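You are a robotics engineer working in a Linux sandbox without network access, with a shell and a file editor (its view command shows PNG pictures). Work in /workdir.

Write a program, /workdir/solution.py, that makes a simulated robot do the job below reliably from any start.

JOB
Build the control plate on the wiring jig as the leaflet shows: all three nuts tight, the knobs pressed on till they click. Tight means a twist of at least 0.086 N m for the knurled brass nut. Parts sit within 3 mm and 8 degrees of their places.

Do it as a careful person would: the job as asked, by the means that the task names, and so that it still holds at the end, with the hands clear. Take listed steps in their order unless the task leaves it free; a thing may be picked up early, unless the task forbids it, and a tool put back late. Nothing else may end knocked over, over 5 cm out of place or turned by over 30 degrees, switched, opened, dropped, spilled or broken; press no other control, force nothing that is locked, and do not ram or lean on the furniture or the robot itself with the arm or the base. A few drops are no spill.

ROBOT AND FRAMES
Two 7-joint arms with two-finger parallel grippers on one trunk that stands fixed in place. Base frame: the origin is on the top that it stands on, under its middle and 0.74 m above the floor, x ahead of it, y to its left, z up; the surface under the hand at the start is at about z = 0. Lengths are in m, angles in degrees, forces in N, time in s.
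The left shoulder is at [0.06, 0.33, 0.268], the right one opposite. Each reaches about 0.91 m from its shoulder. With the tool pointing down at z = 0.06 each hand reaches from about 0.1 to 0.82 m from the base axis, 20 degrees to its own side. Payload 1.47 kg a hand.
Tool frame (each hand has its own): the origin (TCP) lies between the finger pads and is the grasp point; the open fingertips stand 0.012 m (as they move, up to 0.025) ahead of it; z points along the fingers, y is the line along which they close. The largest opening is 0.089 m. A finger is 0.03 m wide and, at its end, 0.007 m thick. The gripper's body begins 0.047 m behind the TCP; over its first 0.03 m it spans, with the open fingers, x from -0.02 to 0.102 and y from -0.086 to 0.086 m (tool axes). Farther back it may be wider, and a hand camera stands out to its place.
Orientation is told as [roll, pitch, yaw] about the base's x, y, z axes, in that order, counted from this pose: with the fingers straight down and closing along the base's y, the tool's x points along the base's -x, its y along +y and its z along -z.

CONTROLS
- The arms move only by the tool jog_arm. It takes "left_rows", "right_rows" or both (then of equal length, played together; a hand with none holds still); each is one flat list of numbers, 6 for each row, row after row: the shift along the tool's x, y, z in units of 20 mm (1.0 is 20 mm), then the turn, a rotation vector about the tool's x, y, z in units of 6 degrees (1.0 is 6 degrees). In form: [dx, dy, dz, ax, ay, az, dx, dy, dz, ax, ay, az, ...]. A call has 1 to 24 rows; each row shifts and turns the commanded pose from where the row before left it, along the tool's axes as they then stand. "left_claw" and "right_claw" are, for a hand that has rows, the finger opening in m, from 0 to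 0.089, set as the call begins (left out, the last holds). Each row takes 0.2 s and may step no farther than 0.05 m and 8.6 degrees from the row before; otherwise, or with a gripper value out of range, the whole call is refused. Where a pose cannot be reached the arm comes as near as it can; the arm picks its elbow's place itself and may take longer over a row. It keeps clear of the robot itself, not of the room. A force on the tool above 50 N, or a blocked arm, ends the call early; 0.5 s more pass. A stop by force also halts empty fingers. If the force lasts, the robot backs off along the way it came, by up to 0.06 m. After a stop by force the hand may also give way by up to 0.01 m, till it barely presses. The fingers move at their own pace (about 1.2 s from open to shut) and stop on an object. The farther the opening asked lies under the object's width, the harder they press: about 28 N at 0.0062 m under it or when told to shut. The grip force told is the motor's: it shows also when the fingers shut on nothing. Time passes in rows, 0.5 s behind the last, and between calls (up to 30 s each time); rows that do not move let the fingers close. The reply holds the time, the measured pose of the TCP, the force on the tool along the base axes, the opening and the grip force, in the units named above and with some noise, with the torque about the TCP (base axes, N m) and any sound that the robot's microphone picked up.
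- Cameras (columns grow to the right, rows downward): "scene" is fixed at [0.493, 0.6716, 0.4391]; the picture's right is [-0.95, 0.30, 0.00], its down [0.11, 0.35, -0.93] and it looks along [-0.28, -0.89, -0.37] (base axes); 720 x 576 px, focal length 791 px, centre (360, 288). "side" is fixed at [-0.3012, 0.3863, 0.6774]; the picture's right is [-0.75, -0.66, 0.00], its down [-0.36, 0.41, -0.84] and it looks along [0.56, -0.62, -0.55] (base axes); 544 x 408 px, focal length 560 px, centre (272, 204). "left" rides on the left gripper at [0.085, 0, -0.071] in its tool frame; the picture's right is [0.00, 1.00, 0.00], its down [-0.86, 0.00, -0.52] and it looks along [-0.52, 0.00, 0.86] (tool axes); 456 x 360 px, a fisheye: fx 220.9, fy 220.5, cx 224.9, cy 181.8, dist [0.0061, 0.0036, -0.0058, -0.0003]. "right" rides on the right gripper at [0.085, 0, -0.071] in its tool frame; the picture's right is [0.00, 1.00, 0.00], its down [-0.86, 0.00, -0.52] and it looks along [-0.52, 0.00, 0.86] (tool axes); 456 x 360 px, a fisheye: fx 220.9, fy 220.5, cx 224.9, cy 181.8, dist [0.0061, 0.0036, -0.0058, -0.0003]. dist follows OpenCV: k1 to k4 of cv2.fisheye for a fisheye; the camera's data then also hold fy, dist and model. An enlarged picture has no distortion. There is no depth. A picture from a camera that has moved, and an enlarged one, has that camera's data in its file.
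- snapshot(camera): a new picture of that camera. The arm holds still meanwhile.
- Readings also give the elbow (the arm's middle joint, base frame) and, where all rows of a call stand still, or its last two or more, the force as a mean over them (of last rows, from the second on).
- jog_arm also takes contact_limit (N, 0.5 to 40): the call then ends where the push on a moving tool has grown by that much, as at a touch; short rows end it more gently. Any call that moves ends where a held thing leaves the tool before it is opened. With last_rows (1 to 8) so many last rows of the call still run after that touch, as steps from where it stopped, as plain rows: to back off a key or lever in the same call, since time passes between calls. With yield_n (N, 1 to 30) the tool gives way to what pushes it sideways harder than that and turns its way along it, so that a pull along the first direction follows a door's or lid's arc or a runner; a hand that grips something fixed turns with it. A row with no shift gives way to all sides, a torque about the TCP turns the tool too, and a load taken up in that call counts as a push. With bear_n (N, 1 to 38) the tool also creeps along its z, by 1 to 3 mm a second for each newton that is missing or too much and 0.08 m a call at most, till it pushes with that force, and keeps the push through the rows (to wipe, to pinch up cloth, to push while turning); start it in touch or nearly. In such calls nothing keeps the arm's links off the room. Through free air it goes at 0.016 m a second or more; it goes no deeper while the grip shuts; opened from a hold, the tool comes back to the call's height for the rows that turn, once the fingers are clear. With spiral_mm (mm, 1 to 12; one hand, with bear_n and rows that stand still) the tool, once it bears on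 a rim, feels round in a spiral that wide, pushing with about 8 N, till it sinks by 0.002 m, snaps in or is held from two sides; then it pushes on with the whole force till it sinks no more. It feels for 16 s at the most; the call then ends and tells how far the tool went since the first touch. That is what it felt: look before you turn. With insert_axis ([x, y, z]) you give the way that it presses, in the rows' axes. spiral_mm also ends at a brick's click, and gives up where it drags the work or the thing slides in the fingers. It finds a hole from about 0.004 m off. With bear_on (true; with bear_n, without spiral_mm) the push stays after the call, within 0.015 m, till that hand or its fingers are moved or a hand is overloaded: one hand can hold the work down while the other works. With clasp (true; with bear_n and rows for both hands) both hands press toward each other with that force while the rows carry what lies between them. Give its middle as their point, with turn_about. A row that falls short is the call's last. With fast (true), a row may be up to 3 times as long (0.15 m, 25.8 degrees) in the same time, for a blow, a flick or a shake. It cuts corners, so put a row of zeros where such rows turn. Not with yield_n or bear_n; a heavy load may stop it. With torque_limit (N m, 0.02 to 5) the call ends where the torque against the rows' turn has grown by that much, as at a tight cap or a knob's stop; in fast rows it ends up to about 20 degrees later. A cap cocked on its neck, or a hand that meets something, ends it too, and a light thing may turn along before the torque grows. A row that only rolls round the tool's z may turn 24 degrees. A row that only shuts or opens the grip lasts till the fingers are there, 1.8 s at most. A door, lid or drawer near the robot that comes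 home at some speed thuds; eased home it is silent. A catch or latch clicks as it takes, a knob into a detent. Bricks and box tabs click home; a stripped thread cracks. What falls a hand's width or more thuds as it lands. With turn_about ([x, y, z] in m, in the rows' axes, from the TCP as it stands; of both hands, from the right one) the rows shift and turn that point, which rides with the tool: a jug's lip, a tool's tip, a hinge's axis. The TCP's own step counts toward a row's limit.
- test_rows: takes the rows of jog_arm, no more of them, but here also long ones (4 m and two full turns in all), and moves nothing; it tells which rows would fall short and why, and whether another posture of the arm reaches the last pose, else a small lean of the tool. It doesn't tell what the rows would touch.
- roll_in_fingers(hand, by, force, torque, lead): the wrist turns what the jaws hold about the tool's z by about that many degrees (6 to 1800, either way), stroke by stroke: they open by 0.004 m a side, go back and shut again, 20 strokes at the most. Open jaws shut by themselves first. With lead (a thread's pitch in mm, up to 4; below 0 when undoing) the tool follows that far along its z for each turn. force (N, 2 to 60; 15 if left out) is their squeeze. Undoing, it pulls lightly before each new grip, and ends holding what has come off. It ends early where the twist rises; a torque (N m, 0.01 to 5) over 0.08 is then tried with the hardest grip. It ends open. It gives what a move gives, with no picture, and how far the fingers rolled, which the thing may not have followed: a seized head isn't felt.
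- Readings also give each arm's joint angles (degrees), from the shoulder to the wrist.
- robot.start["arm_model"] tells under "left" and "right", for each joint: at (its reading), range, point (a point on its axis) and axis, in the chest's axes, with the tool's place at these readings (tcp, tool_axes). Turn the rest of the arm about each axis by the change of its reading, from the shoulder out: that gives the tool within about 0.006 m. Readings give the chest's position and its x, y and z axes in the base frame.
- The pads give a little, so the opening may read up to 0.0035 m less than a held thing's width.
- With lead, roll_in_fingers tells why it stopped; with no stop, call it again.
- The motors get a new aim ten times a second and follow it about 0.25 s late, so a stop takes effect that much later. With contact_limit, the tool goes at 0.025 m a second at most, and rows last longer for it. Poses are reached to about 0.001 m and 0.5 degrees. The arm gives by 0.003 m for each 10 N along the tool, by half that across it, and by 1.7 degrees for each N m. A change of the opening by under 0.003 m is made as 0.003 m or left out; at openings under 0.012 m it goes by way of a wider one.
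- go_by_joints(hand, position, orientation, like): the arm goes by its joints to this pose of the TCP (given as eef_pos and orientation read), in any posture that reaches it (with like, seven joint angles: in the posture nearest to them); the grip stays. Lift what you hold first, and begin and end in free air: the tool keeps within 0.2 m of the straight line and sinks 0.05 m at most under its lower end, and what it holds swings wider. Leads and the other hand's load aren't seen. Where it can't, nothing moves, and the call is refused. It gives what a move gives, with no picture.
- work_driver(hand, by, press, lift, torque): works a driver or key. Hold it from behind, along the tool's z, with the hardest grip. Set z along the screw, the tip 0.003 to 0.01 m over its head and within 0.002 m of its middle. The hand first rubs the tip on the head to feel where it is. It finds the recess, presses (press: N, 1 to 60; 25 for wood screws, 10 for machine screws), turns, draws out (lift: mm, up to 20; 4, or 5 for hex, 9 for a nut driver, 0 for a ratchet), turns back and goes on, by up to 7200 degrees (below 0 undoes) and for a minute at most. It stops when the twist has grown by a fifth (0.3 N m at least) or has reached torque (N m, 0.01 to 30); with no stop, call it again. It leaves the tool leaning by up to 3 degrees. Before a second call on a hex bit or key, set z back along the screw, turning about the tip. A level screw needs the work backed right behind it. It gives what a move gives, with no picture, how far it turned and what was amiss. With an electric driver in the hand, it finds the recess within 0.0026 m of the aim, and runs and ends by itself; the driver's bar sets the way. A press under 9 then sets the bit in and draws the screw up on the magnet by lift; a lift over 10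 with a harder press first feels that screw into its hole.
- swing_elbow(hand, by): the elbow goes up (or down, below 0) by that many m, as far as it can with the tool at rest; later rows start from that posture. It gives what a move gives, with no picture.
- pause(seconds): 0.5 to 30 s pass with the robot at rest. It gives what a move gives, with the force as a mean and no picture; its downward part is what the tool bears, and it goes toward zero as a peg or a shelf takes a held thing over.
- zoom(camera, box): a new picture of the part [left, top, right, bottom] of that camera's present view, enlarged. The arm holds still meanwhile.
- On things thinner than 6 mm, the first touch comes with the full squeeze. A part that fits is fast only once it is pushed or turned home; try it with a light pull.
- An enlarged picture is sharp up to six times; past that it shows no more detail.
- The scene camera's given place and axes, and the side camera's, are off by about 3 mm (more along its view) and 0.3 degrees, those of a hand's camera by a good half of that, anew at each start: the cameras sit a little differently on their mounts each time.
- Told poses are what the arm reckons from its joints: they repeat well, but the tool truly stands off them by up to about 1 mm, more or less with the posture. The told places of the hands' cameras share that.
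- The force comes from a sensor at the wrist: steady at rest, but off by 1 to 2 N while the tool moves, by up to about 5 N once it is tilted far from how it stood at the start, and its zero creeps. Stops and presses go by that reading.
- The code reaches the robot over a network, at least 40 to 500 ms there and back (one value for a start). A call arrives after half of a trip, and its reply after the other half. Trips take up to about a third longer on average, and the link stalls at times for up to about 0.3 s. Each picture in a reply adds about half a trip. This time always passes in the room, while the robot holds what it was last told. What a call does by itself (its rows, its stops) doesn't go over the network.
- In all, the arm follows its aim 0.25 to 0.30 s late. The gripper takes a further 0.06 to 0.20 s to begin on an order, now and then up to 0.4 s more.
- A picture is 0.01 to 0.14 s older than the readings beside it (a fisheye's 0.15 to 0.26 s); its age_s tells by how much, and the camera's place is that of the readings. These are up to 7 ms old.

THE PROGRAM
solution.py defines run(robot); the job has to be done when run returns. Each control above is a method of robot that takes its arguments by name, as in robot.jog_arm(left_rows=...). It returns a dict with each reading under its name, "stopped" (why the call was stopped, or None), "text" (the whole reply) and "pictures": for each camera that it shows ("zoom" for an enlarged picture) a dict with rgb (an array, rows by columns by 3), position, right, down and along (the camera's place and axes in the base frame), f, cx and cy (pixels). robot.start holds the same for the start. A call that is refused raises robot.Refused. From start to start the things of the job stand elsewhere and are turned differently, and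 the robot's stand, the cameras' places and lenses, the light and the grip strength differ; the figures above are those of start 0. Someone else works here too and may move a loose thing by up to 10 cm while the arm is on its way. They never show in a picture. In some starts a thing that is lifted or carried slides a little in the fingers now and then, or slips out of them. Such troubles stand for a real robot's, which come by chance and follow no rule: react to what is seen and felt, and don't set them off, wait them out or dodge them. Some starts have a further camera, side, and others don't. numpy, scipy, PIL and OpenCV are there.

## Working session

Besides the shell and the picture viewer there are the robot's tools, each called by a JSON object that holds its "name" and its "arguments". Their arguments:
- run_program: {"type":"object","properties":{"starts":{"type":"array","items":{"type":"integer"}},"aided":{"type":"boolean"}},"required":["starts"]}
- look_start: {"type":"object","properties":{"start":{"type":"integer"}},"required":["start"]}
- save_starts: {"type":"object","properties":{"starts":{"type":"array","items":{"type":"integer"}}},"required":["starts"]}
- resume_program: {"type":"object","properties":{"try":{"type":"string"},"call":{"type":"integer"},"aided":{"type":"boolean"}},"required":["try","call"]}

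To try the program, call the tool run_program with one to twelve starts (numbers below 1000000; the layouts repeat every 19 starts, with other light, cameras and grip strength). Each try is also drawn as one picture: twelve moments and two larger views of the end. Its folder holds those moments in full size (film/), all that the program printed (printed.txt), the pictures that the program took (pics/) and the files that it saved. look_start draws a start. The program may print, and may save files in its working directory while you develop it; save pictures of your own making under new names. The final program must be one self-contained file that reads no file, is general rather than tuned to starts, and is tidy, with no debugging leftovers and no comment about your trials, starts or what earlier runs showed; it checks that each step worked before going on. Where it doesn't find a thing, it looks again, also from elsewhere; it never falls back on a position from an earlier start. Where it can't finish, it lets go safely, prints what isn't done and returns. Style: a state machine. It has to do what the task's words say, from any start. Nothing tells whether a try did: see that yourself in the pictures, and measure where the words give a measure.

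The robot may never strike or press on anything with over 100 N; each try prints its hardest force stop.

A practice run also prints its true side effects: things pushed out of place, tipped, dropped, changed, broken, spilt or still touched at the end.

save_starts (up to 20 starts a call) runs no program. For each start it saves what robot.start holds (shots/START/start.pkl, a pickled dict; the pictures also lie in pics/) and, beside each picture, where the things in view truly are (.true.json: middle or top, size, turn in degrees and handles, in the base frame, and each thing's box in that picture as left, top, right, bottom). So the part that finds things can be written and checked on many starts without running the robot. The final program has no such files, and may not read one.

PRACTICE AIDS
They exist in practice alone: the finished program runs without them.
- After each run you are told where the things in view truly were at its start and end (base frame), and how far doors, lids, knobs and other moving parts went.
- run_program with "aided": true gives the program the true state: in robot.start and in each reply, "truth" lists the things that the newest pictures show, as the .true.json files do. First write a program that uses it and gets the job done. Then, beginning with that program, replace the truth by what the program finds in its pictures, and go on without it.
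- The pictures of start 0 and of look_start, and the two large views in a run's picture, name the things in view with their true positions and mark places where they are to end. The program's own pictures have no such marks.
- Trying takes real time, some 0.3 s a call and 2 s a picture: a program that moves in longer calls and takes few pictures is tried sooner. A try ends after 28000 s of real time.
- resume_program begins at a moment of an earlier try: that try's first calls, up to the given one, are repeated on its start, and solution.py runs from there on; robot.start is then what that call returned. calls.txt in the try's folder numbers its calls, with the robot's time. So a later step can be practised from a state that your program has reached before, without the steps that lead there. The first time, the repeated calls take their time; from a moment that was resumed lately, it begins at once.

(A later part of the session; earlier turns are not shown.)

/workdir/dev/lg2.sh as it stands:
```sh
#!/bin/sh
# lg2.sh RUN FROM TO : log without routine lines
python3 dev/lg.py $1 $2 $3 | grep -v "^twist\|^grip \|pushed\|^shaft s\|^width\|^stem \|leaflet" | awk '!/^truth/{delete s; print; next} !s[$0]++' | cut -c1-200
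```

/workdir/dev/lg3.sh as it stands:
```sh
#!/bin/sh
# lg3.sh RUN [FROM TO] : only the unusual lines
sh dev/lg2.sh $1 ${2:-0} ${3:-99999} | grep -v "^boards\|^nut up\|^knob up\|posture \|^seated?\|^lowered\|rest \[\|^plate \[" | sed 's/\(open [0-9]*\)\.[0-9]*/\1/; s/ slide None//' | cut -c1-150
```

{"name": "run_program", "arguments": {"starts": [55,56,57,58,59,60,61,62,63,64,65,66]}}

```text
start 55: the program ran to its end; ended at 993 s after 712 calls; force stops 0; side effects: none; picture: runs/054_start55/film.png
truly, at the start (base frame, m): control pot middle [0.213, -0.063, 0.017], turned -68.0 degrees; control pot middle [0.403, 0.226, 0.017], turned 134.0 degrees; control pot middle [0.226, -0.114, 0.017], turned -1.0 degrees; control plate middle [0.429, -0.049, 0.015], turned -88.0 degrees; knurled brass nut middle [0.367, -0.208, 0.024], turned 83.0 degrees; black dome knob middle [0.437, -0.269, 0.023], turned -95.0 degrees; knurled brass nut middle [0.416, -0.214, 0.024], turned 83.0 degrees; black dome knob middle [0.496, -0.064, 0.009], turned -135.0 degrees; knurled brass nut middle [0.466, -0.22, 0.024], turned 83.0 degrees; black dome knob middle [0.164, -0.119, 0.009], turned 29.0 degrees; control plate leaflet middle [0.619, -0.07, 0.133], turned -90.0 degrees; plate rest middle [0.429, -0.049, 0.007], turned -88.0 degrees; knob board middle [0.413, -0.242, 0.013], turned -97.0 degrees; pole piece middle [0.394, 0.296, 0.021], turned -90.0 degrees; pole piece middle [0.362, 0.296, 0.021], turned -90.0 degrees; pole piece middle [0.33, 0.296, 0.021], turned -90.0 degrees
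truly, at the end (base frame, m): control pot middle [0.301, -0.025, 0.03], turned -92.0 degrees; control pot middle [0.3, -0.115, 0.03], turned -94.0 degrees; control pot middle [0.3, -0.07, 0.03], turned -91.0 degrees; control plate middle [0.305, -0.071, 0.028], turned -90.0 degrees; knurled brass nut middle [0.305, -0.071, 0.032], turned 65.0 degrees; black dome knob middle [0.305, -0.116, 0.046], turned -95.0 degrees; knurled brass nut middle [0.306, -0.026, 0.032], turned -53.0 degrees; black dome knob middle [0.306, -0.026, 0.046], turned -75.0 degrees; knurled brass nut middle [0.305, -0.116, 0.032], turned -58.0 degrees; black dome knob middle [0.305, -0.071, 0.046], turned 45.0 degrees; plate rest middle [0.429, -0.049, 0.007], turned -88.0 degrees; knob board middle [0.413, -0.242, 0.013], turned -97.0 degrees; control plate leaflet middle [0.619, -0.07, 0.133], turned -90.0 degrees; pole piece middle [0.298, 0.296, 0.021], turned -90.0 degrees; pole piece middle [0.266, 0.296, 0.021], turned -90.0 degrees; pole piece middle [0.33, 0.296, 0.021], turned -90.0 degrees
The control plate is built.

start 56: the program ran to its end; ended at 1324 s after 830 calls; force stops 0; side effects: none; picture: runs/054_start56/film.png
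truly, at the start (base frame, m): control pot middle [0.318, 0.058, 0.017], turned -112.0 degrees; control pot middle [0.267, 0.19, 0.017], turned -52.0 degrees; control pot middle [0.445, 0.164, 0.017], turned 84.0 degrees; control plate middle [0.385, -0.06, 0.015], turned -86.0 degrees; knurled brass nut middle [0.168, -0.239, 0.024], turned 93.0 degrees; black dome knob middle [0.288, -0.308, 0.023], turned 55.0 degrees; knurled brass nut middle [0.218, -0.236, 0.024], turned 93.0 degrees; black dome knob middle [0.432, -0.23, 0.009], turned -106.0 degrees; knurled brass nut middle [0.268, -0.234, 0.024], turned 93.0 degrees; black dome knob middle [0.498, 0.002, 0.009], turned 111.0 degrees; plate rest middle [0.385, -0.06, 0.007], turned -86.0 degrees; knob board middle [0.22, -0.264, 0.013], turned -87.0 degrees; control plate leaflet middle [0.619, -0.07, 0.133], turned -90.0 degrees; pole piece middle [0.394, 0.296, 0.021], turned -90.0 degrees; pole piece middle [0.362, 0.296, 0.021], turned -90.0 degrees; pole piece middle [0.33, 0.296, 0.021], turned -90.0 degrees
truly, at the end (base frame, m): control pot middle [0.301, -0.07, 0.03], turned -93.0 degrees; control pot middle [0.3, -0.025, 0.03], turned -93.0 degrees; control pot middle [0.3, -0.115, 0.03], turned -94.0 degrees; control plate middle [0.305, -0.07, 0.028], turned -90.0 degrees; knurled brass nut middle [0.305, -0.116, 0.032], turned -25.0 degrees; black dome knob middle [0.305, -0.116, 0.046], turned 54.0 degrees; knurled brass nut middle [0.305, -0.026, 0.032], turned -45.0 degrees; black dome knob middle [0.306, -0.071, 0.046], turned -108.0 degrees; knurled brass nut middle [0.306, -0.071, 0.032], turned 87.0 degrees; black dome knob middle [0.305, -0.026, 0.046], turned 170.0 degrees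; plate rest middle [0.386, -0.06, 0.007], turned -86.0 degrees; knob board middle [0.22, -0.264, 0.013], turned -87.0 degrees; control plate leaflet middle [0.619, -0.07, 0.133], turned -90.0 degrees; pole piece middle [0.298, 0.296, 0.021], turned -90.0 degrees; pole piece middle [0.266, 0.296, 0.021], turned -90.0 degrees; pole piece middle [0.33, 0.296, 0.021], turned -90.0 degrees
Trouble in approach: the pot is not at [181. -80.   7.]
The control plate is built.

start 57: the program ran to its end; ended at 1059 s after 694 calls; force stops 0; side effects: none; picture: runs/054_start57/film.png
truly, at the start (base frame, m): control pot middle [0.162, -0.144, 0.017], turned 150.0 degrees; control pot middle [0.438, 0.035, 0.017], turned 178.0 degrees; control pot middle [0.362, 0.151, 0.017], turned 81.0 degrees; control plate middle [0.387, -0.115, 0.015], turned -85.0 degrees; knurled brass nut middle [0.18, -0.25, 0.024], turned 91.0 degrees; black dome knob middle [0.416, -0.124, 0.009], turned -134.0 degrees; knurled brass nut middle [0.229, -0.249, 0.024], turned 91.0 degrees; black dome knob middle [0.46, -0.348, 0.009], turned -23.0 degrees; knurled brass nut middle [0.279, -0.249, 0.024], turned 91.0 degrees; black dome knob middle [0.18, -0.089, 0.009], turned 29.0 degrees; control plate leaflet middle [0.603, -0.174, 0.133], turned -88.0 degrees; plate rest middle [0.387, -0.115, 0.007], turned -85.0 degrees; knob board middle [0.23, -0.277, 0.013], turned -89.0 degrees; pole piece middle [0.394, 0.296, 0.021], turned -90.0 degrees; pole piece middle [0.362, 0.296, 0.021], turned -90.0 degrees; pole piece middle [0.33, 0.296, 0.021], turned -90.0 degrees
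truly, at the end (base frame, m): control pot middle [0.3, -0.024, 0.03], turned -90.0 degrees; control pot middle [0.3, -0.069, 0.03], turned -90.0 degrees; control pot middle [0.3, -0.114, 0.03], turned -90.0 degrees; control plate middle [0.305, -0.07, 0.028], turned -90.0 degrees; knurled brass nut middle [0.305, -0.114, 0.032], turned -43.0 degrees; black dome knob middle [0.305, -0.024, 0.046], turned 136.0 degrees; knurled brass nut middle [0.305, -0.024, 0.032], turned 14.0 degrees; black dome knob middle [0.305, -0.114, 0.046], turned -19.0 degrees; knurled brass nut middle [0.305, -0.069, 0.032], turned 106.0 degrees; black dome knob middle [0.305, -0.069, 0.046], turned 46.0 degrees; plate rest middle [0.387, -0.115, 0.007], turned -85.0 degrees; pole piece middle [0.298, 0.296, 0.021], turned -90.0 degrees; pole piece middle [0.266, 0.296, 0.021], turned -90.0 degrees; knob board middle [0.23, -0.277, 0.013], turned -89.0 degrees; pole piece middle [0.33, 0.296, 0.021], turned -90.0 degrees; pole piece middle [0.362, 0.296, 0.021], turned -90.0 degrees
The control plate is built.

start 58: the program ran to its end; ended at 1056 s after 719 calls; force stops 0; side effects: none; picture: runs/054_start58/film.png
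truly, at the start (base frame, m): control pot middle [0.378, 0.194, 0.017], turned 52.0 degrees; control pot middle [0.274, 0.169, 0.017], turned 87.0 degrees; control pot middle [0.104, 0.114, 0.017], turned -168.0 degrees; control plate middle [0.4, -0.093, 0.015], turned -82.0 degrees; knurled brass nut middle [0.178, -0.247, 0.024], turned 87.0 degrees; black dome knob middle [0.227, -0.285, 0.023], turned -147.0 degrees; knurled brass nut middle [0.228, -0.25, 0.024], turned 87.0 degrees; black dome knob middle [0.428, 0.036, 0.009], turned 29.0 degrees; knurled brass nut middle [0.278, -0.252, 0.024], turned 87.0 degrees; black dome knob middle [0.246, -0.135, 0.009], turned 102.0 degrees; knob board middle [0.226, -0.278, 0.013], turned -93.0 degrees; control plate leaflet middle [0.61, -0.045, 0.133], turned -94.0 degrees; plate rest middle [0.4, -0.093, 0.007], turned -82.0 degrees; pole piece middle [0.394, 0.296, 0.021], turned -90.0 degrees; pole piece middle [0.362, 0.296, 0.021], turned -90.0 degrees; pole piece middle [0.33, 0.296, 0.021], turned -90.0 degrees
truly, at the end (base frame, m): control pot middle [0.299, -0.115, 0.03], turned -92.0 degrees; control pot middle [0.299, -0.07, 0.03], turned -93.0 degrees; control pot middle [0.301, -0.025, 0.03], turned -93.0 degrees; control plate middle [0.305, -0.071, 0.028], turned -90.0 degrees; knurled brass nut middle [0.304, -0.115, 0.032], turned -33.0 degrees; black dome knob middle [0.304, -0.115, 0.046], turned -72.0 degrees; knurled brass nut middle [0.306, -0.026, 0.032], turned -54.0 degrees; black dome knob middle [0.306, -0.026, 0.046], turned 0.0 degrees; knurled brass nut middle [0.304, -0.071, 0.032], turned 86.0 degrees; black dome knob middle [0.304, -0.071, 0.046], turned -167.0 degrees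; plate rest middle [0.399, -0.093, 0.007], turned -82.0 degrees; control plate leaflet middle [0.61, -0.045, 0.133], turned -94.0 degrees; pole piece middle [0.298, 0.296, 0.021], turned -90.0 degrees; pole piece middle [0.266, 0.296, 0.021], turned -90.0 degrees; pole piece middle [0.33, 0.296, 0.021], turned -90.0 degrees; knob board middle [0.226, -0.278, 0.013], turned -93.0 degrees
The control plate is built.

start 59: the program ran to its end; ended at 1311 s after 727 calls; force stops 0; side effects: none; picture: runs/054_start59/film.png
truly, at the start (base frame, m): control pot middle [0.189, 0.064, 0.017], turned 96.0 degrees; control pot middle [0.28, 0.113, 0.017], turned -38.0 degrees; control pot middle [0.351, 0.098, 0.017], turned 17.0 degrees; control plate middle [0.401, -0.08, 0.015], turned -97.0 degrees; knurled brass nut middle [0.21, -0.218, 0.024], turned 62.0 degrees; black dome knob middle [0.415, -0.391, 0.009], turned 142.0 degrees; knurled brass nut middle [0.254, -0.242, 0.024], turned 62.0 degrees; black dome knob middle [0.168, -0.081, 0.009], turned -66.0 degrees; knurled brass nut middle [0.297, -0.266, 0.024], turned 62.0 degrees; black dome knob middle [0.422, 0.011, 0.009], turned 149.0 degrees; control plate leaflet middle [0.583, -0.059, 0.133], turned -91.0 degrees; plate rest middle [0.401, -0.08, 0.007], turned -97.0 degrees; knob board middle [0.24, -0.267, 0.013], turned -118.0 degrees; pole piece middle [0.394, 0.296, 0.021], turned -90.0 degrees; pole piece middle [0.362, 0.296, 0.021], turned -90.0 degrees; pole piece middle [0.33, 0.296, 0.021], turned -90.0 degrees
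truly, at the end (base frame, m): control pot middle [0.299, -0.025, 0.03], turned -93.0 degrees; control pot middle [0.299, -0.115, 0.03], turned -90.0 degrees; control pot middle [0.299, -0.07, 0.03], turned -93.0 degrees; control plate middle [0.304, -0.07, 0.028], turned -90.0 degrees; knurled brass nut middle [0.304, -0.115, 0.032], turned -26.0 degrees; black dome knob middle [0.304, -0.115, 0.046], turned 111.0 degrees; knurled brass nut middle [0.304, -0.07, 0.032], turned 64.0 degrees; black dome knob middle [0.304, -0.07, 0.046], turned -51.0 degrees; knurled brass nut middle [0.304, -0.025, 0.032], turned -60.0 degrees; black dome knob middle [0.304, -0.025, 0.046], turned 72.0 degrees; plate rest middle [0.401, -0.08, 0.007], turned -97.0 degrees; control plate leaflet middle [0.583, -0.059, 0.133], turned -91.0 degrees; knob board middle [0.24, -0.267, 0.013], turned -118.0 degrees; pole piece middle [0.298, 0.296, 0.021], turned -90.0 degrees; pole piece middle [0.266, 0.296, 0.021], turned -90.0 degrees; pole piece middle [0.33, 0.296, 0.021], turned -90.0 degrees
Trouble in approach: the pot is not at [283. 118.   7.]
The control plate is built.

start 60: the program ran to its end; ended at 2536 s after 2381 calls; force stops 0; side effects: none; picture: runs/054_start60/film.png
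truly, at the start (base frame, m): control pot middle [0.285, 0.051, 0.017], turned 150.0 degrees; control pot middle [0.294, 0.17, 0.017], turned 45.0 degrees; control pot middle [0.386, 0.171, 0.017], turned -154.0 degrees; control plate middle [0.41, -0.025, 0.015], turned -67.0 degrees; knurled brass nut middle [0.296, -0.284, 0.024], turned 92.0 degrees; black dome knob middle [0.183, -0.271, 0.009], turned 71.0 degrees; knurled brass nut middle [0.346, -0.283, 0.024], turned 92.0 degrees; black dome knob middle [0.376, 0.064, 0.009], turned 150.0 degrees; knurled brass nut middle [0.396, -0.282, 0.024], turned 92.0 degrees; black dome knob middle [0.37, -0.042, 0.009], turned -160.0 degrees; control plate leaflet middle [0.596, -0.051, 0.133], turned -95.0 degrees; knob board middle [0.347, -0.311, 0.013], turned -88.0 degrees; plate rest middle [0.41, -0.024, 0.007], turned -67.0 degrees; pole piece middle [0.394, 0.296, 0.021], turned -90.0 degrees; pole piece middle [0.362, 0.296, 0.021], turned -90.0 degrees; pole piece middle [0.33, 0.296, 0.021], turned -90.0 degrees
truly, at the end (base frame, m): control pot middle [0.3, -0.025, 0.03], turned -89.0 degrees; control pot middle [0.3, -0.07, 0.03], turned -90.0 degrees; control pot middle [0.3, -0.115, 0.03], turned -90.0 degrees; control plate middle [0.377, -0.048, 0.009], turned -79.0 degrees; knurled brass nut middle [0.296, -0.284, 0.024], turned 92.0 degrees; black dome knob middle [0.183, -0.271, 0.009], turned 71.0 degrees; knurled brass nut middle [0.346, -0.283, 0.024], turned 92.0 degrees; black dome knob middle [0.376, 0.064, 0.009], turned 150.0 degrees; knurled brass nut middle [0.396, -0.282, 0.024], turned 92.0 degrees; black dome knob middle [0.402, -0.042, 0.009], turned -175.0 degrees;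 plate rest middle [0.413, -0.023, 0.007], turned -67.0 degrees; knob board middle [0.347, -0.311, 0.013], turned -88.0 degrees; control plate leaflet middle [0.596, -0.051, 0.133], turned -95.0 degrees
Trouble in set_down: the left arm was stopped: stopped in row 12 (left hand): the held thing left the tool; the commanded pose is now the measured one
Trouble in fit_plate: the left arm was stopped: stopped in row 8 (left hand): the held thing left the tool; the commanded pose is now the measured one
Trouble in approach: there is no way to take the plate at [377. -49.  15.]
Trouble in approach: there is no way to take the plate at [377. -49.  15.]
Trouble in approach: there is no way to take the plate at [377. -49.  15.]
Trouble in approach: there is no way to take the plate at [377. -49.  15.]
Trouble in approach: there is no way to take the plate at [377. -49.  15.]
Trouble in approach: there is no way to take the plate at [377. -49.  15.]
Trouble in approach: there is no way to take the plate at [377. -49.  15.]
Trouble in approach: there is no way to take the plate at [377. -49.  15.]
Trouble in approach: there is no way to take the plate at [377. -49.  15.]
Trouble in approach: there is no way to take the plate at [377. -49.  15.]
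Trouble in approach: there is no way to take the plate at [377. -49.  15.]
Trouble in approach: there is no way to take the plate at [377. -49.  15.]
Trouble in approach: there is no way to take the plate at [377. -49.  15.]
Trouble in approach: there is no way to take the plate at [377. -49.  15.]
Trouble in approach: there is no way to take the plate at [377. -49.  15.]
Trouble in approach: there is no way to take the plate at [377. -49.  15.]
Trouble in approach: there is no way to take the plate at [377. -49.  15.]
Trouble in approach: there is no way to take the plate at [377. -49.  15.]
Trouble in approach: there is no way to take the plate at [377. -49.  15.]
Trouble in approach: there is no way to take the plate at [377. -49.  15.]
Trouble in approach: there is no way to take the plate at [377. -49.  15.]
Trouble in approach: there is no way to take the plate at [377. -49.  15.]
Trouble in approach: there is no way to take the plate at [377. -49.  15.]
Trouble in approach: there is no way to take the plate at [377. -49.  15.]
Trouble in approach: there is no way to take the plate at [377. -49.  15.]
Trouble in approach: there is no way to take the plate at [377. -49.  15.]
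Trouble in approach: there is no way to take the plate at [377. -49.  15.]
Trouble in approach: there is no way to take the plate at [377. -49.  15.]
Not done: 1 plate not on the pots; 3 nuts not tight; 3 knobs not clicked

start 61: the program ran to its end; ended at 1453 s after 850 calls; force stops 0; side effects: none; picture: runs/054_start61/film.png
truly, at the start (base frame, m): control pot middle [0.268, 0.165, 0.017], turned -82.0 degrees; control pot middle [0.172, -0.018, 0.017], turned 83.0 degrees; control pot middle [0.248, -0.062, 0.017], turned 180.0 degrees; control plate middle [0.416, -0.038, 0.015], turned -104.0 degrees; knurled brass nut middle [0.281, -0.227, 0.024], turned 60.0 degrees; black dome knob middle [0.348, -0.315, 0.023], turned -63.0 degrees; knurled brass nut middle [0.324, -0.253, 0.024], turned 60.0 degrees; black dome knob middle [0.392, 0.097, 0.009], turned -61.0 degrees; knurled brass nut middle [0.368, -0.278, 0.024], turned 60.0 degrees; black dome knob middle [0.465, -0.33, 0.009], turned -113.0 degrees; control plate leaflet middle [0.584, -0.088, 0.133], turned -89.0 degrees; plate rest middle [0.416, -0.038, 0.007], turned -104.0 degrees; knob board middle [0.31, -0.277, 0.013], turned -120.0 degrees; pole piece middle [0.394, 0.296, 0.021], turned -90.0 degrees; pole piece middle [0.362, 0.296, 0.021], turned -90.0 degrees; pole piece middle [0.33, 0.296, 0.021], turned -90.0 degrees
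truly, at the end (base frame, m): control pot middle [0.299, -0.115, 0.03], turned -94.0 degrees; control pot middle [0.299, -0.025, 0.03], turned -93.0 degrees; control pot middle [0.299, -0.07, 0.03], turned -94.0 degrees; control plate middle [0.304, -0.07, 0.028], turned -89.0 degrees; knurled brass nut middle [0.304, -0.071, 0.032], turned 56.0 degrees; black dome knob middle [0.304, -0.071, 0.046], turned -50.0 degrees; knurled brass nut middle [0.304, -0.025, 0.032], turned -93.0 degrees; black dome knob middle [0.304, -0.025, 0.046], turned 179.0 degrees; knurled brass nut middle [0.304, -0.116, 0.032], turned -94.0 degrees; black dome knob middle [0.304, -0.116, 0.046], turned -39.0 degrees; plate rest middle [0.416, -0.038, 0.007], turned -104.0 degrees; control plate leaflet middle [0.584, -0.088, 0.133], turned -89.0 degrees; knob board middle [0.31, -0.277, 0.013], turned -120.0 degrees; pole piece middle [0.298, 0.296, 0.021], turned -90.0 degrees; pole piece middle [0.266, 0.296, 0.021], turned -90.0 degrees; pole piece middle [0.33, 0.296, 0.021], turned -90.0 degrees
Trouble in straighten: the left arm was stopped: it fell short
The left arm keeps its posture: it found no way there; nothing moved
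The control plate is built.

start 62: the program ran to its end; ended at 1020 s after 725 calls; force stops 0; side effects: none; picture: runs/054_start62/film.png
truly, at the start (base frame, m): control pot middle [0.154, -0.137, 0.017], turned 107.0 degrees; control pot middle [0.106, -0.025, 0.017], turned -54.0 degrees; control pot middle [0.224, -0.08, 0.017], turned 34.0 degrees; control plate middle [0.389, -0.02, 0.015], turned -92.0 degrees; knurled brass nut middle [0.318, -0.284, 0.024], turned 93.0 degrees; black dome knob middle [0.264, -0.354, 0.009], turned -102.0 degrees; knurled brass nut middle [0.368, -0.282, 0.024], turned 93.0 degrees; black dome knob middle [0.218, -0.009, 0.009], turned -177.0 degrees; knurled brass nut middle [0.418, -0.28, 0.024], turned 93.0 degrees; black dome knob middle [0.218, -0.325, 0.009], turned -79.0 degrees; knob board middle [0.369, -0.31, 0.013], turned -87.0 degrees; plate rest middle [0.389, -0.02, 0.007], turned -92.0 degrees; control plate leaflet middle [0.614, -0.168, 0.133], turned -86.0 degrees; pole piece middle [0.394, 0.296, 0.021], turned -90.0 degrees; pole piece middle [0.362, 0.296, 0.021], turned -90.0 degrees; pole piece middle [0.33, 0.296, 0.021], turned -90.0 degrees
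truly, at the end (base frame, m): control pot middle [0.301, -0.025, 0.03], turned -92.0 degrees; control pot middle [0.3, -0.115, 0.03], turned -94.0 degrees; control pot middle [0.301, -0.07, 0.03], turned -92.0 degrees; control plate middle [0.305, -0.071, 0.028], turned -90.0 degrees; knurled brass nut middle [0.306, -0.07, 0.032], turned 114.0 degrees; black dome knob middle [0.306, -0.025, 0.046], turned -103.0 degrees; knurled brass nut middle [0.306, -0.025, 0.032], turned -43.0 degrees; black dome knob middle [0.306, -0.07, 0.046], turned -177.0 degrees; knurled brass nut middle [0.305, -0.116, 0.032], turned -48.0 degrees; black dome knob middle [0.305, -0.116, 0.046], turned -34.0 degrees; plate rest middle [0.389, -0.02, 0.007], turned -92.0 degrees; pole piece middle [0.298, 0.296, 0.021], turned -90.0 degrees; pole piece middle [0.266, 0.296, 0.021], turned -90.0 degrees; pole piece middle [0.33, 0.296, 0.021], turned -90.0 degrees; pole piece middle [0.362, 0.296, 0.021], turned -90.0 degrees; pole piece middle [0.394, 0.296, 0.021], turned -90.0 degrees
The control plate is built.

start 63: the program ran to its end; ended at 1303 s after 939 calls; force stops 0; side effects: none; picture: runs/054_start63/film.png
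truly, at the start (base frame, m): control pot middle [0.285, 0.074, 0.017], turned 142.0 degrees; control pot middle [0.364, -0.004, 0.017], turned 34.0 degrees; control pot middle [0.305, 0.18, 0.017], turned -45.0 degrees; control plate middle [0.441, -0.017, 0.015], turned -94.0 degrees; knurled brass nut middle [0.302, -0.305, 0.024], turned 115.0 degrees; black dome knob middle [0.476, -0.144, 0.009], turned -98.0 degrees; knurled brass nut middle [0.347, -0.284, 0.024], turned 115.0 degrees; black dome knob middle [0.199, -0.231, 0.009], turned 141.0 degrees; knurled brass nut middle [0.392, -0.263, 0.024], turned 115.0 degrees; black dome knob middle [0.372, -0.083, 0.009], turned -41.0 degrees; control plate leaflet middle [0.606, -0.095, 0.133], turned -89.0 degrees; knob board middle [0.359, -0.309, 0.013], turned -65.0 degrees; plate rest middle [0.441, -0.017, 0.007], turned -94.0 degrees
truly, at the end (base frame, m): control pot middle [0.3, -0.07, 0.03], turned -94.0 degrees; control pot middle [0.3, -0.025, 0.03], turned -94.0 degrees; control pot middle [0.3, -0.115, 0.03], turned -94.0 degrees; control plate middle [0.305, -0.07, 0.028], turned -89.0 degrees; knurled brass nut middle [0.305, -0.116, 0.033], turned -4.0 degrees; black dome knob middle [0.305, -0.026, 0.046], turned -55.0 degrees; knurled brass nut middle [0.305, -0.026, 0.032], turned -22.0 degrees; black dome knob middle [0.305, -0.116, 0.046], turned 158.0 degrees; knurled brass nut middle [0.305, -0.071, 0.033], turned 114.0 degrees; black dome knob middle [0.305, -0.071, 0.046], turned -38.0 degrees; plate rest middle [0.442, -0.017, 0.007], turned -93.0 degrees; control plate leaflet middle [0.606, -0.095, 0.133], turned -89.0 degrees; pole piece middle [0.298, 0.296, 0.021],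 turned -90.0 degrees; pole piece middle [0.266, 0.296, 0.021], turned -90.0 degrees; pole piece middle [0.33, 0.296, 0.021], turned -90.0 degrees; pole piece middle [0.362, 0.296, 0.021], turned -90.0 degrees
Trouble in fit_plate: the left arm was stopped: stopped in row 7 (left hand): the held thing left the tool; the commanded pose is now the measured one
Trouble in fit_plate: the left arm was stopped: stopped in row 7 (left hand): the held thing left the tool; the commanded pose is now the measured one
The control plate is built.

start 64: the program ran to its end; ended at 1348 s after 823 calls; force stops 0; side effects: none; picture: runs/054_start64/film.png
truly, at the start (base frame, m): control pot middle [0.314, -0.038, 0.017], turned 76.0 degrees; control pot middle [0.16, 0.06, 0.017], turned 48.0 degrees; control pot middle [0.155, -0.166, 0.017], turned -120.0 degrees; control plate middle [0.339, -0.189, 0.015], turned -96.0 degrees; knurled brass nut middle [0.208, -0.36, 0.024], turned 90.0 degrees; black dome knob middle [0.329, -0.285, 0.009], turned -100.0 degrees; knurled brass nut middle [0.258, -0.36, 0.024], turned 90.0 degrees; black dome knob middle [0.18, -0.236, 0.009], turned -1.0 degrees; knurled brass nut middle [0.308, -0.36, 0.024], turned 90.0 degrees; black dome knob middle [0.426, -0.313, 0.009], turned -71.0 degrees; control plate leaflet middle [0.566, -0.22, 0.133], turned -89.0 degrees; knob board middle [0.258, -0.388, 0.013], turned -90.0 degrees; plate rest middle [0.339, -0.189, 0.007], turned -96.0 degrees; pole piece middle [0.344, 0.196, 0.021], turned -90.0 degrees; pole piece middle [0.312, 0.196, 0.021], turned -90.0 degrees; pole piece middle [0.28, 0.196, 0.021], turned -90.0 degrees
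truly, at the end (base frame, m): control pot middle [0.249, -0.17, 0.03], turned -90.0 degrees; control pot middle [0.249, -0.215, 0.03], turned -92.0 degrees; control pot middle [0.249, -0.125, 0.03], turned -91.0 degrees; control plate middle [0.254, -0.171, 0.028], turned -90.0 degrees; knurled brass nut middle [0.254, -0.125, 0.032], turned -16.0 degrees; black dome knob middle [0.254, -0.17, 0.046], turned -100.0 degrees; knurled brass nut middle [0.254, -0.17, 0.032], turned 105.0 degrees; black dome knob middle [0.254, -0.125, 0.046], turned 45.0 degrees; knurled brass nut middle [0.254, -0.215, 0.032], turned 29.0 degrees; black dome knob middle [0.254, -0.215, 0.046], turned -127.0 degrees; pole piece middle [0.28, 0.196, 0.021], turned -90.0 degrees; pole piece middle [0.312, 0.196, 0.021], turned -90.0 degrees; pole piece middle [0.248, 0.196, 0.021], turned -90.0 degrees; pole piece middle [0.344, 0.196, 0.021], turned -90.0 degrees; pole piece middle [0.216, 0.196, 0.021], turned -90.0 degrees; plate rest middle [0.339, -0.189, 0.007], turned -96.0 degrees
Trouble in approach: the pot is not at [ 160. -167.    7.]
The control plate is built.

start 65: the program ran to its end; ended at 1084 s after 812 calls; force stops 0; side effects: none; picture: runs/054_start65/film.png
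truly, at the start (base frame, m): control pot middle [0.216, -0.17, 0.017], turned -13.0 degrees; control pot middle [0.356, 0.189, 0.017], turned -131.0 degrees; control pot middle [0.409, -0.169, 0.017], turned -66.0 degrees; control plate middle [0.416, 0.009, 0.015], turned -77.0 degrees; knurled brass nut middle [0.332, -0.265, 0.024], turned 80.0 degrees; black dome knob middle [0.241, -0.357, 0.009], turned -157.0 degrees; knurled brass nut middle [0.381, -0.274, 0.024], turned 80.0 degrees; black dome knob middle [0.255, -0.02, 0.009], turned 41.0 degrees; knurled brass nut middle [0.431, -0.283, 0.024], turned 80.0 degrees; black dome knob middle [0.491, -0.249, 0.009], turned -27.0 degrees; plate rest middle [0.416, 0.009, 0.007], turned -77.0 degrees; control plate leaflet middle [0.623, -0.058, 0.133], turned -90.0 degrees; knob board middle [0.376, -0.301, 0.013], turned -100.0 degrees; pole piece middle [0.394, 0.296, 0.021], turned -90.0 degrees; pole piece middle [0.362, 0.296, 0.021], turned -90.0 degrees; pole piece middle [0.33, 0.296, 0.021], turned -90.0 degrees
truly, at the end (base frame, m): control pot middle [0.299, -0.115, 0.03], turned -92.0 degrees; control pot middle [0.3, -0.025, 0.03], turned -92.0 degrees; control pot middle [0.299, -0.07, 0.03], turned -92.0 degrees; control plate middle [0.304, -0.071, 0.028], turned -90.0 degrees; knurled brass nut middle [0.304, -0.07, 0.032], turned 82.0 degrees; black dome knob middle [0.304, -0.115, 0.046], turned -114.0 degrees; knurled brass nut middle [0.305, -0.025, 0.032], turned -57.0 degrees; black dome knob middle [0.304, -0.07, 0.046], turned -52.0 degrees; knurled brass nut middle [0.304, -0.115, 0.032], turned -22.0 degrees; black dome knob middle [0.305, -0.025, 0.046], turned -28.0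 degrees; plate rest middle [0.416, 0.009, 0.007], turned -77.0 degrees; control plate leaflet middle [0.623, -0.058, 0.133], turned -90.0 degrees; pole piece middle [0.298, 0.296, 0.021], turned -90.0 degrees; pole piece middle [0.266, 0.296, 0.021], turned -90.0 degrees; pole piece middle [0.33, 0.296, 0.021], turned -90.0 degrees; pole piece middle [0.362, 0.296, 0.021], turned -90.0 degrees
Trouble in approach: the pot is not at [ 217. -165.    7.]
The control plate is built.

start 66: the program ran to its end; ended at 1233 s after 877 calls; force stops 0; side effects: none; picture: runs/054_start66/film.png
truly, at the start (base frame, m): control pot middle [0.379, 0.071, 0.017], turned 33.0 degrees; control pot middle [0.038, -0.108, 0.017], turned -110.0 degrees; control pot middle [0.192, -0.279, 0.017], turned -154.0 degrees; control plate middle [0.392, -0.138, 0.015], turned -98.0 degrees; knurled brass nut middle [0.336, -0.373, 0.024], turned 86.0 degrees; black dome knob middle [0.419, -0.441, 0.023], turned 4.0 degrees; knurled brass nut middle [0.386, -0.377, 0.024], turned 86.0 degrees; black dome knob middle [0.326, -0.282, 0.009], turned -163.0 degrees; knurled brass nut middle [0.436, -0.38, 0.024], turned 86.0 degrees; black dome knob middle [0.238, -0.41, 0.009], turned -159.0 degrees; control plate leaflet middle [0.591, -0.099, 0.133], turned -88.0 degrees; plate rest middle [0.392, -0.138, 0.007], turned -98.0 degrees; knob board middle [0.384, -0.405, 0.013], turned -94.0 degrees; pole piece middle [0.394, 0.196, 0.021], turned -90.0 degrees; pole piece middle [0.362, 0.196, 0.021], turned -90.0 degrees; pole piece middle [0.33, 0.196, 0.021], turned -90.0 degrees
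truly, at the end (base frame, m): control pot middle [0.299, -0.17, 0.03], turned -93.0 degrees; control pot middle [0.3, -0.125, 0.03], turned -90.0 degrees; control pot middle [0.299, -0.215, 0.03], turned -92.0 degrees; control plate middle [0.304, -0.17, 0.028], turned -90.0 degrees; knurled brass nut middle [0.304, -0.17, 0.032], turned 81.0 degrees; black dome knob middle [0.304, -0.215, 0.046], turned 4.0 degrees; knurled brass nut middle [0.305, -0.125, 0.032], turned 65.0 degrees; black dome knob middle [0.304, -0.17, 0.046], turned -162.0 degrees; knurled brass nut middle [0.304, -0.215, 0.032], turned 22.0 degrees; black dome knob middle [0.305, -0.125, 0.046], turned -174.0 degrees; plate rest middle [0.392, -0.138, 0.007], turned -98.0 degrees; pole piece middle [0.298, 0.196, 0.021], turned -90.0 degrees; pole piece middle [0.266, 0.196, 0.021], turned -90.0 degrees; pole piece middle [0.33, 0.196, 0.021], turned -90.0 degrees; pole piece middle [0.362, 0.196, 0.021], turned -90.0 degrees; pole piece middle [0.394, 0.196, 0.021], turned -90.0 degrees
The control plate is built.
```

```bash
cd /workdir; sh dev/lg3.sh 054_start60 450 900 | head -50; python3 -c "
import cv2
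im=cv2.imread('runs/054_start60/film.png'); cv2.imwrite('view/m1.png',im[600:])"
```

```text
plate upright 0 [376.8 -49. 15.2] yaw 10 floor 14 s0.92
<straighten 497> seated? pot 0 off [0.1 -0.3 0.] lean 0.3 yaw -0.2 s0.79 [v032]
<approach 516> TROUBLE in approach: there is no way to take the plate at [377. -49. 15.]
<recover 516> seated? plate 0 off [-4.9 0. 0.] lean 0.1 yaw -1.8 s0.14 [v035]
plate upright 0 [376.7 -48.7 15.2] yaw 10 floor 14 s0.92
<straighten 571> seated? pot 0 off [0.2 -0.3 -0.] lean 0.5 yaw -0.2 s0.80 [v039]
<approach 590> TROUBLE in approach: there is no way to take the plate at [377. -49. 15.]
<recover 590> seated? plate 0 off [-4.7 1.2 0.] lean 0.0 yaw -2.0 s0.15 [v042]
plate upright 0 [376.7 -49. 15.2] yaw 10 floor 14 s0.92
<straighten 646> seated? pot 0 off [0.3 -0.3 0.] lean 0.4 yaw -0.1 s0.81 [v046]
<approach 665> TROUBLE in approach: there is no way to take the plate at [377. -49. 15.]
<recover 665> seated? plate 0 off [-5. 0.1 0.] lean 0.0 yaw -1.9 s0.15 [v049]
plate upright 0 [376.7 -48.8 15.2] yaw 10 floor 14 s0.92
<straighten 721> seated? pot 0 off [0.5 -0.5 -0.] lean 0.2 yaw -0.2 s0.80 [v053]
<approach 742> TROUBLE in approach: there is no way to take the plate at [377. -49. 15.]
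<recover 742> seated? plate 0 off [-5. -0.1 -0.] lean 0.0 yaw -1.9 s0.15 [v056]
plate upright 0 [376.7 -48.9 15.2] yaw 10 floor 14 s0.92
<straighten 797> seated? pot 0 off [0.2 -0.2 -0.] lean 0.3 yaw -0.1 s0.81 [v060]
<approach 816> TROUBLE in approach: there is no way to take the plate at [377. -49. 15.]
<recover 816> seated? plate 0 off [-5.1 0.1 0.] lean 0.0 yaw -1.9 s0.15 [v063]
plate upright 0 [376.7 -48.8 15.2] yaw 10 floor 14 s0.93
<straighten 872> seated? pot 0 off [0.2 -0.3 -0.] lean 0.3 yaw -0.1 s0.82 [v067]
<approach 891> TROUBLE in approach: there is no way to take the plate at [377. -49. 15.]
<recover 891> seated? plate 0 off [-5.1 0.1 0.] lean 0.0 yaw -1.9 s0.14 [v070]
```

View /workdir/view/m1.png

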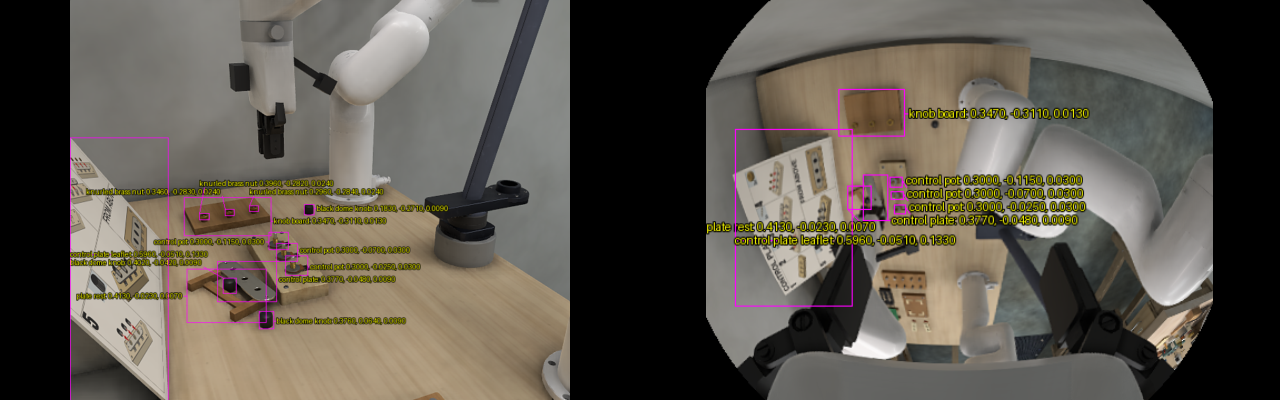

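```bash
cd /workdir; wc -l src/*.py; ls; ls runs 2>/dev/null | tail -5
```

```text
    57 src/10_head.py
    29 src/15_debug.py
   293 src/20_arm.py
   197 src/25_shapes.py
   165 src/30_picture.py
   176 src/40_survey.py
   375 src/50_bench.py
   302 src/60_plan.py
   495 src/70_job.py
  2089 total
__pycache__
build.sh
dev
exp
final.sh
pics
runs
shots
solution.py
src
start0
view
054_start62
054_start63
054_start64
054_start65
054_start66
```

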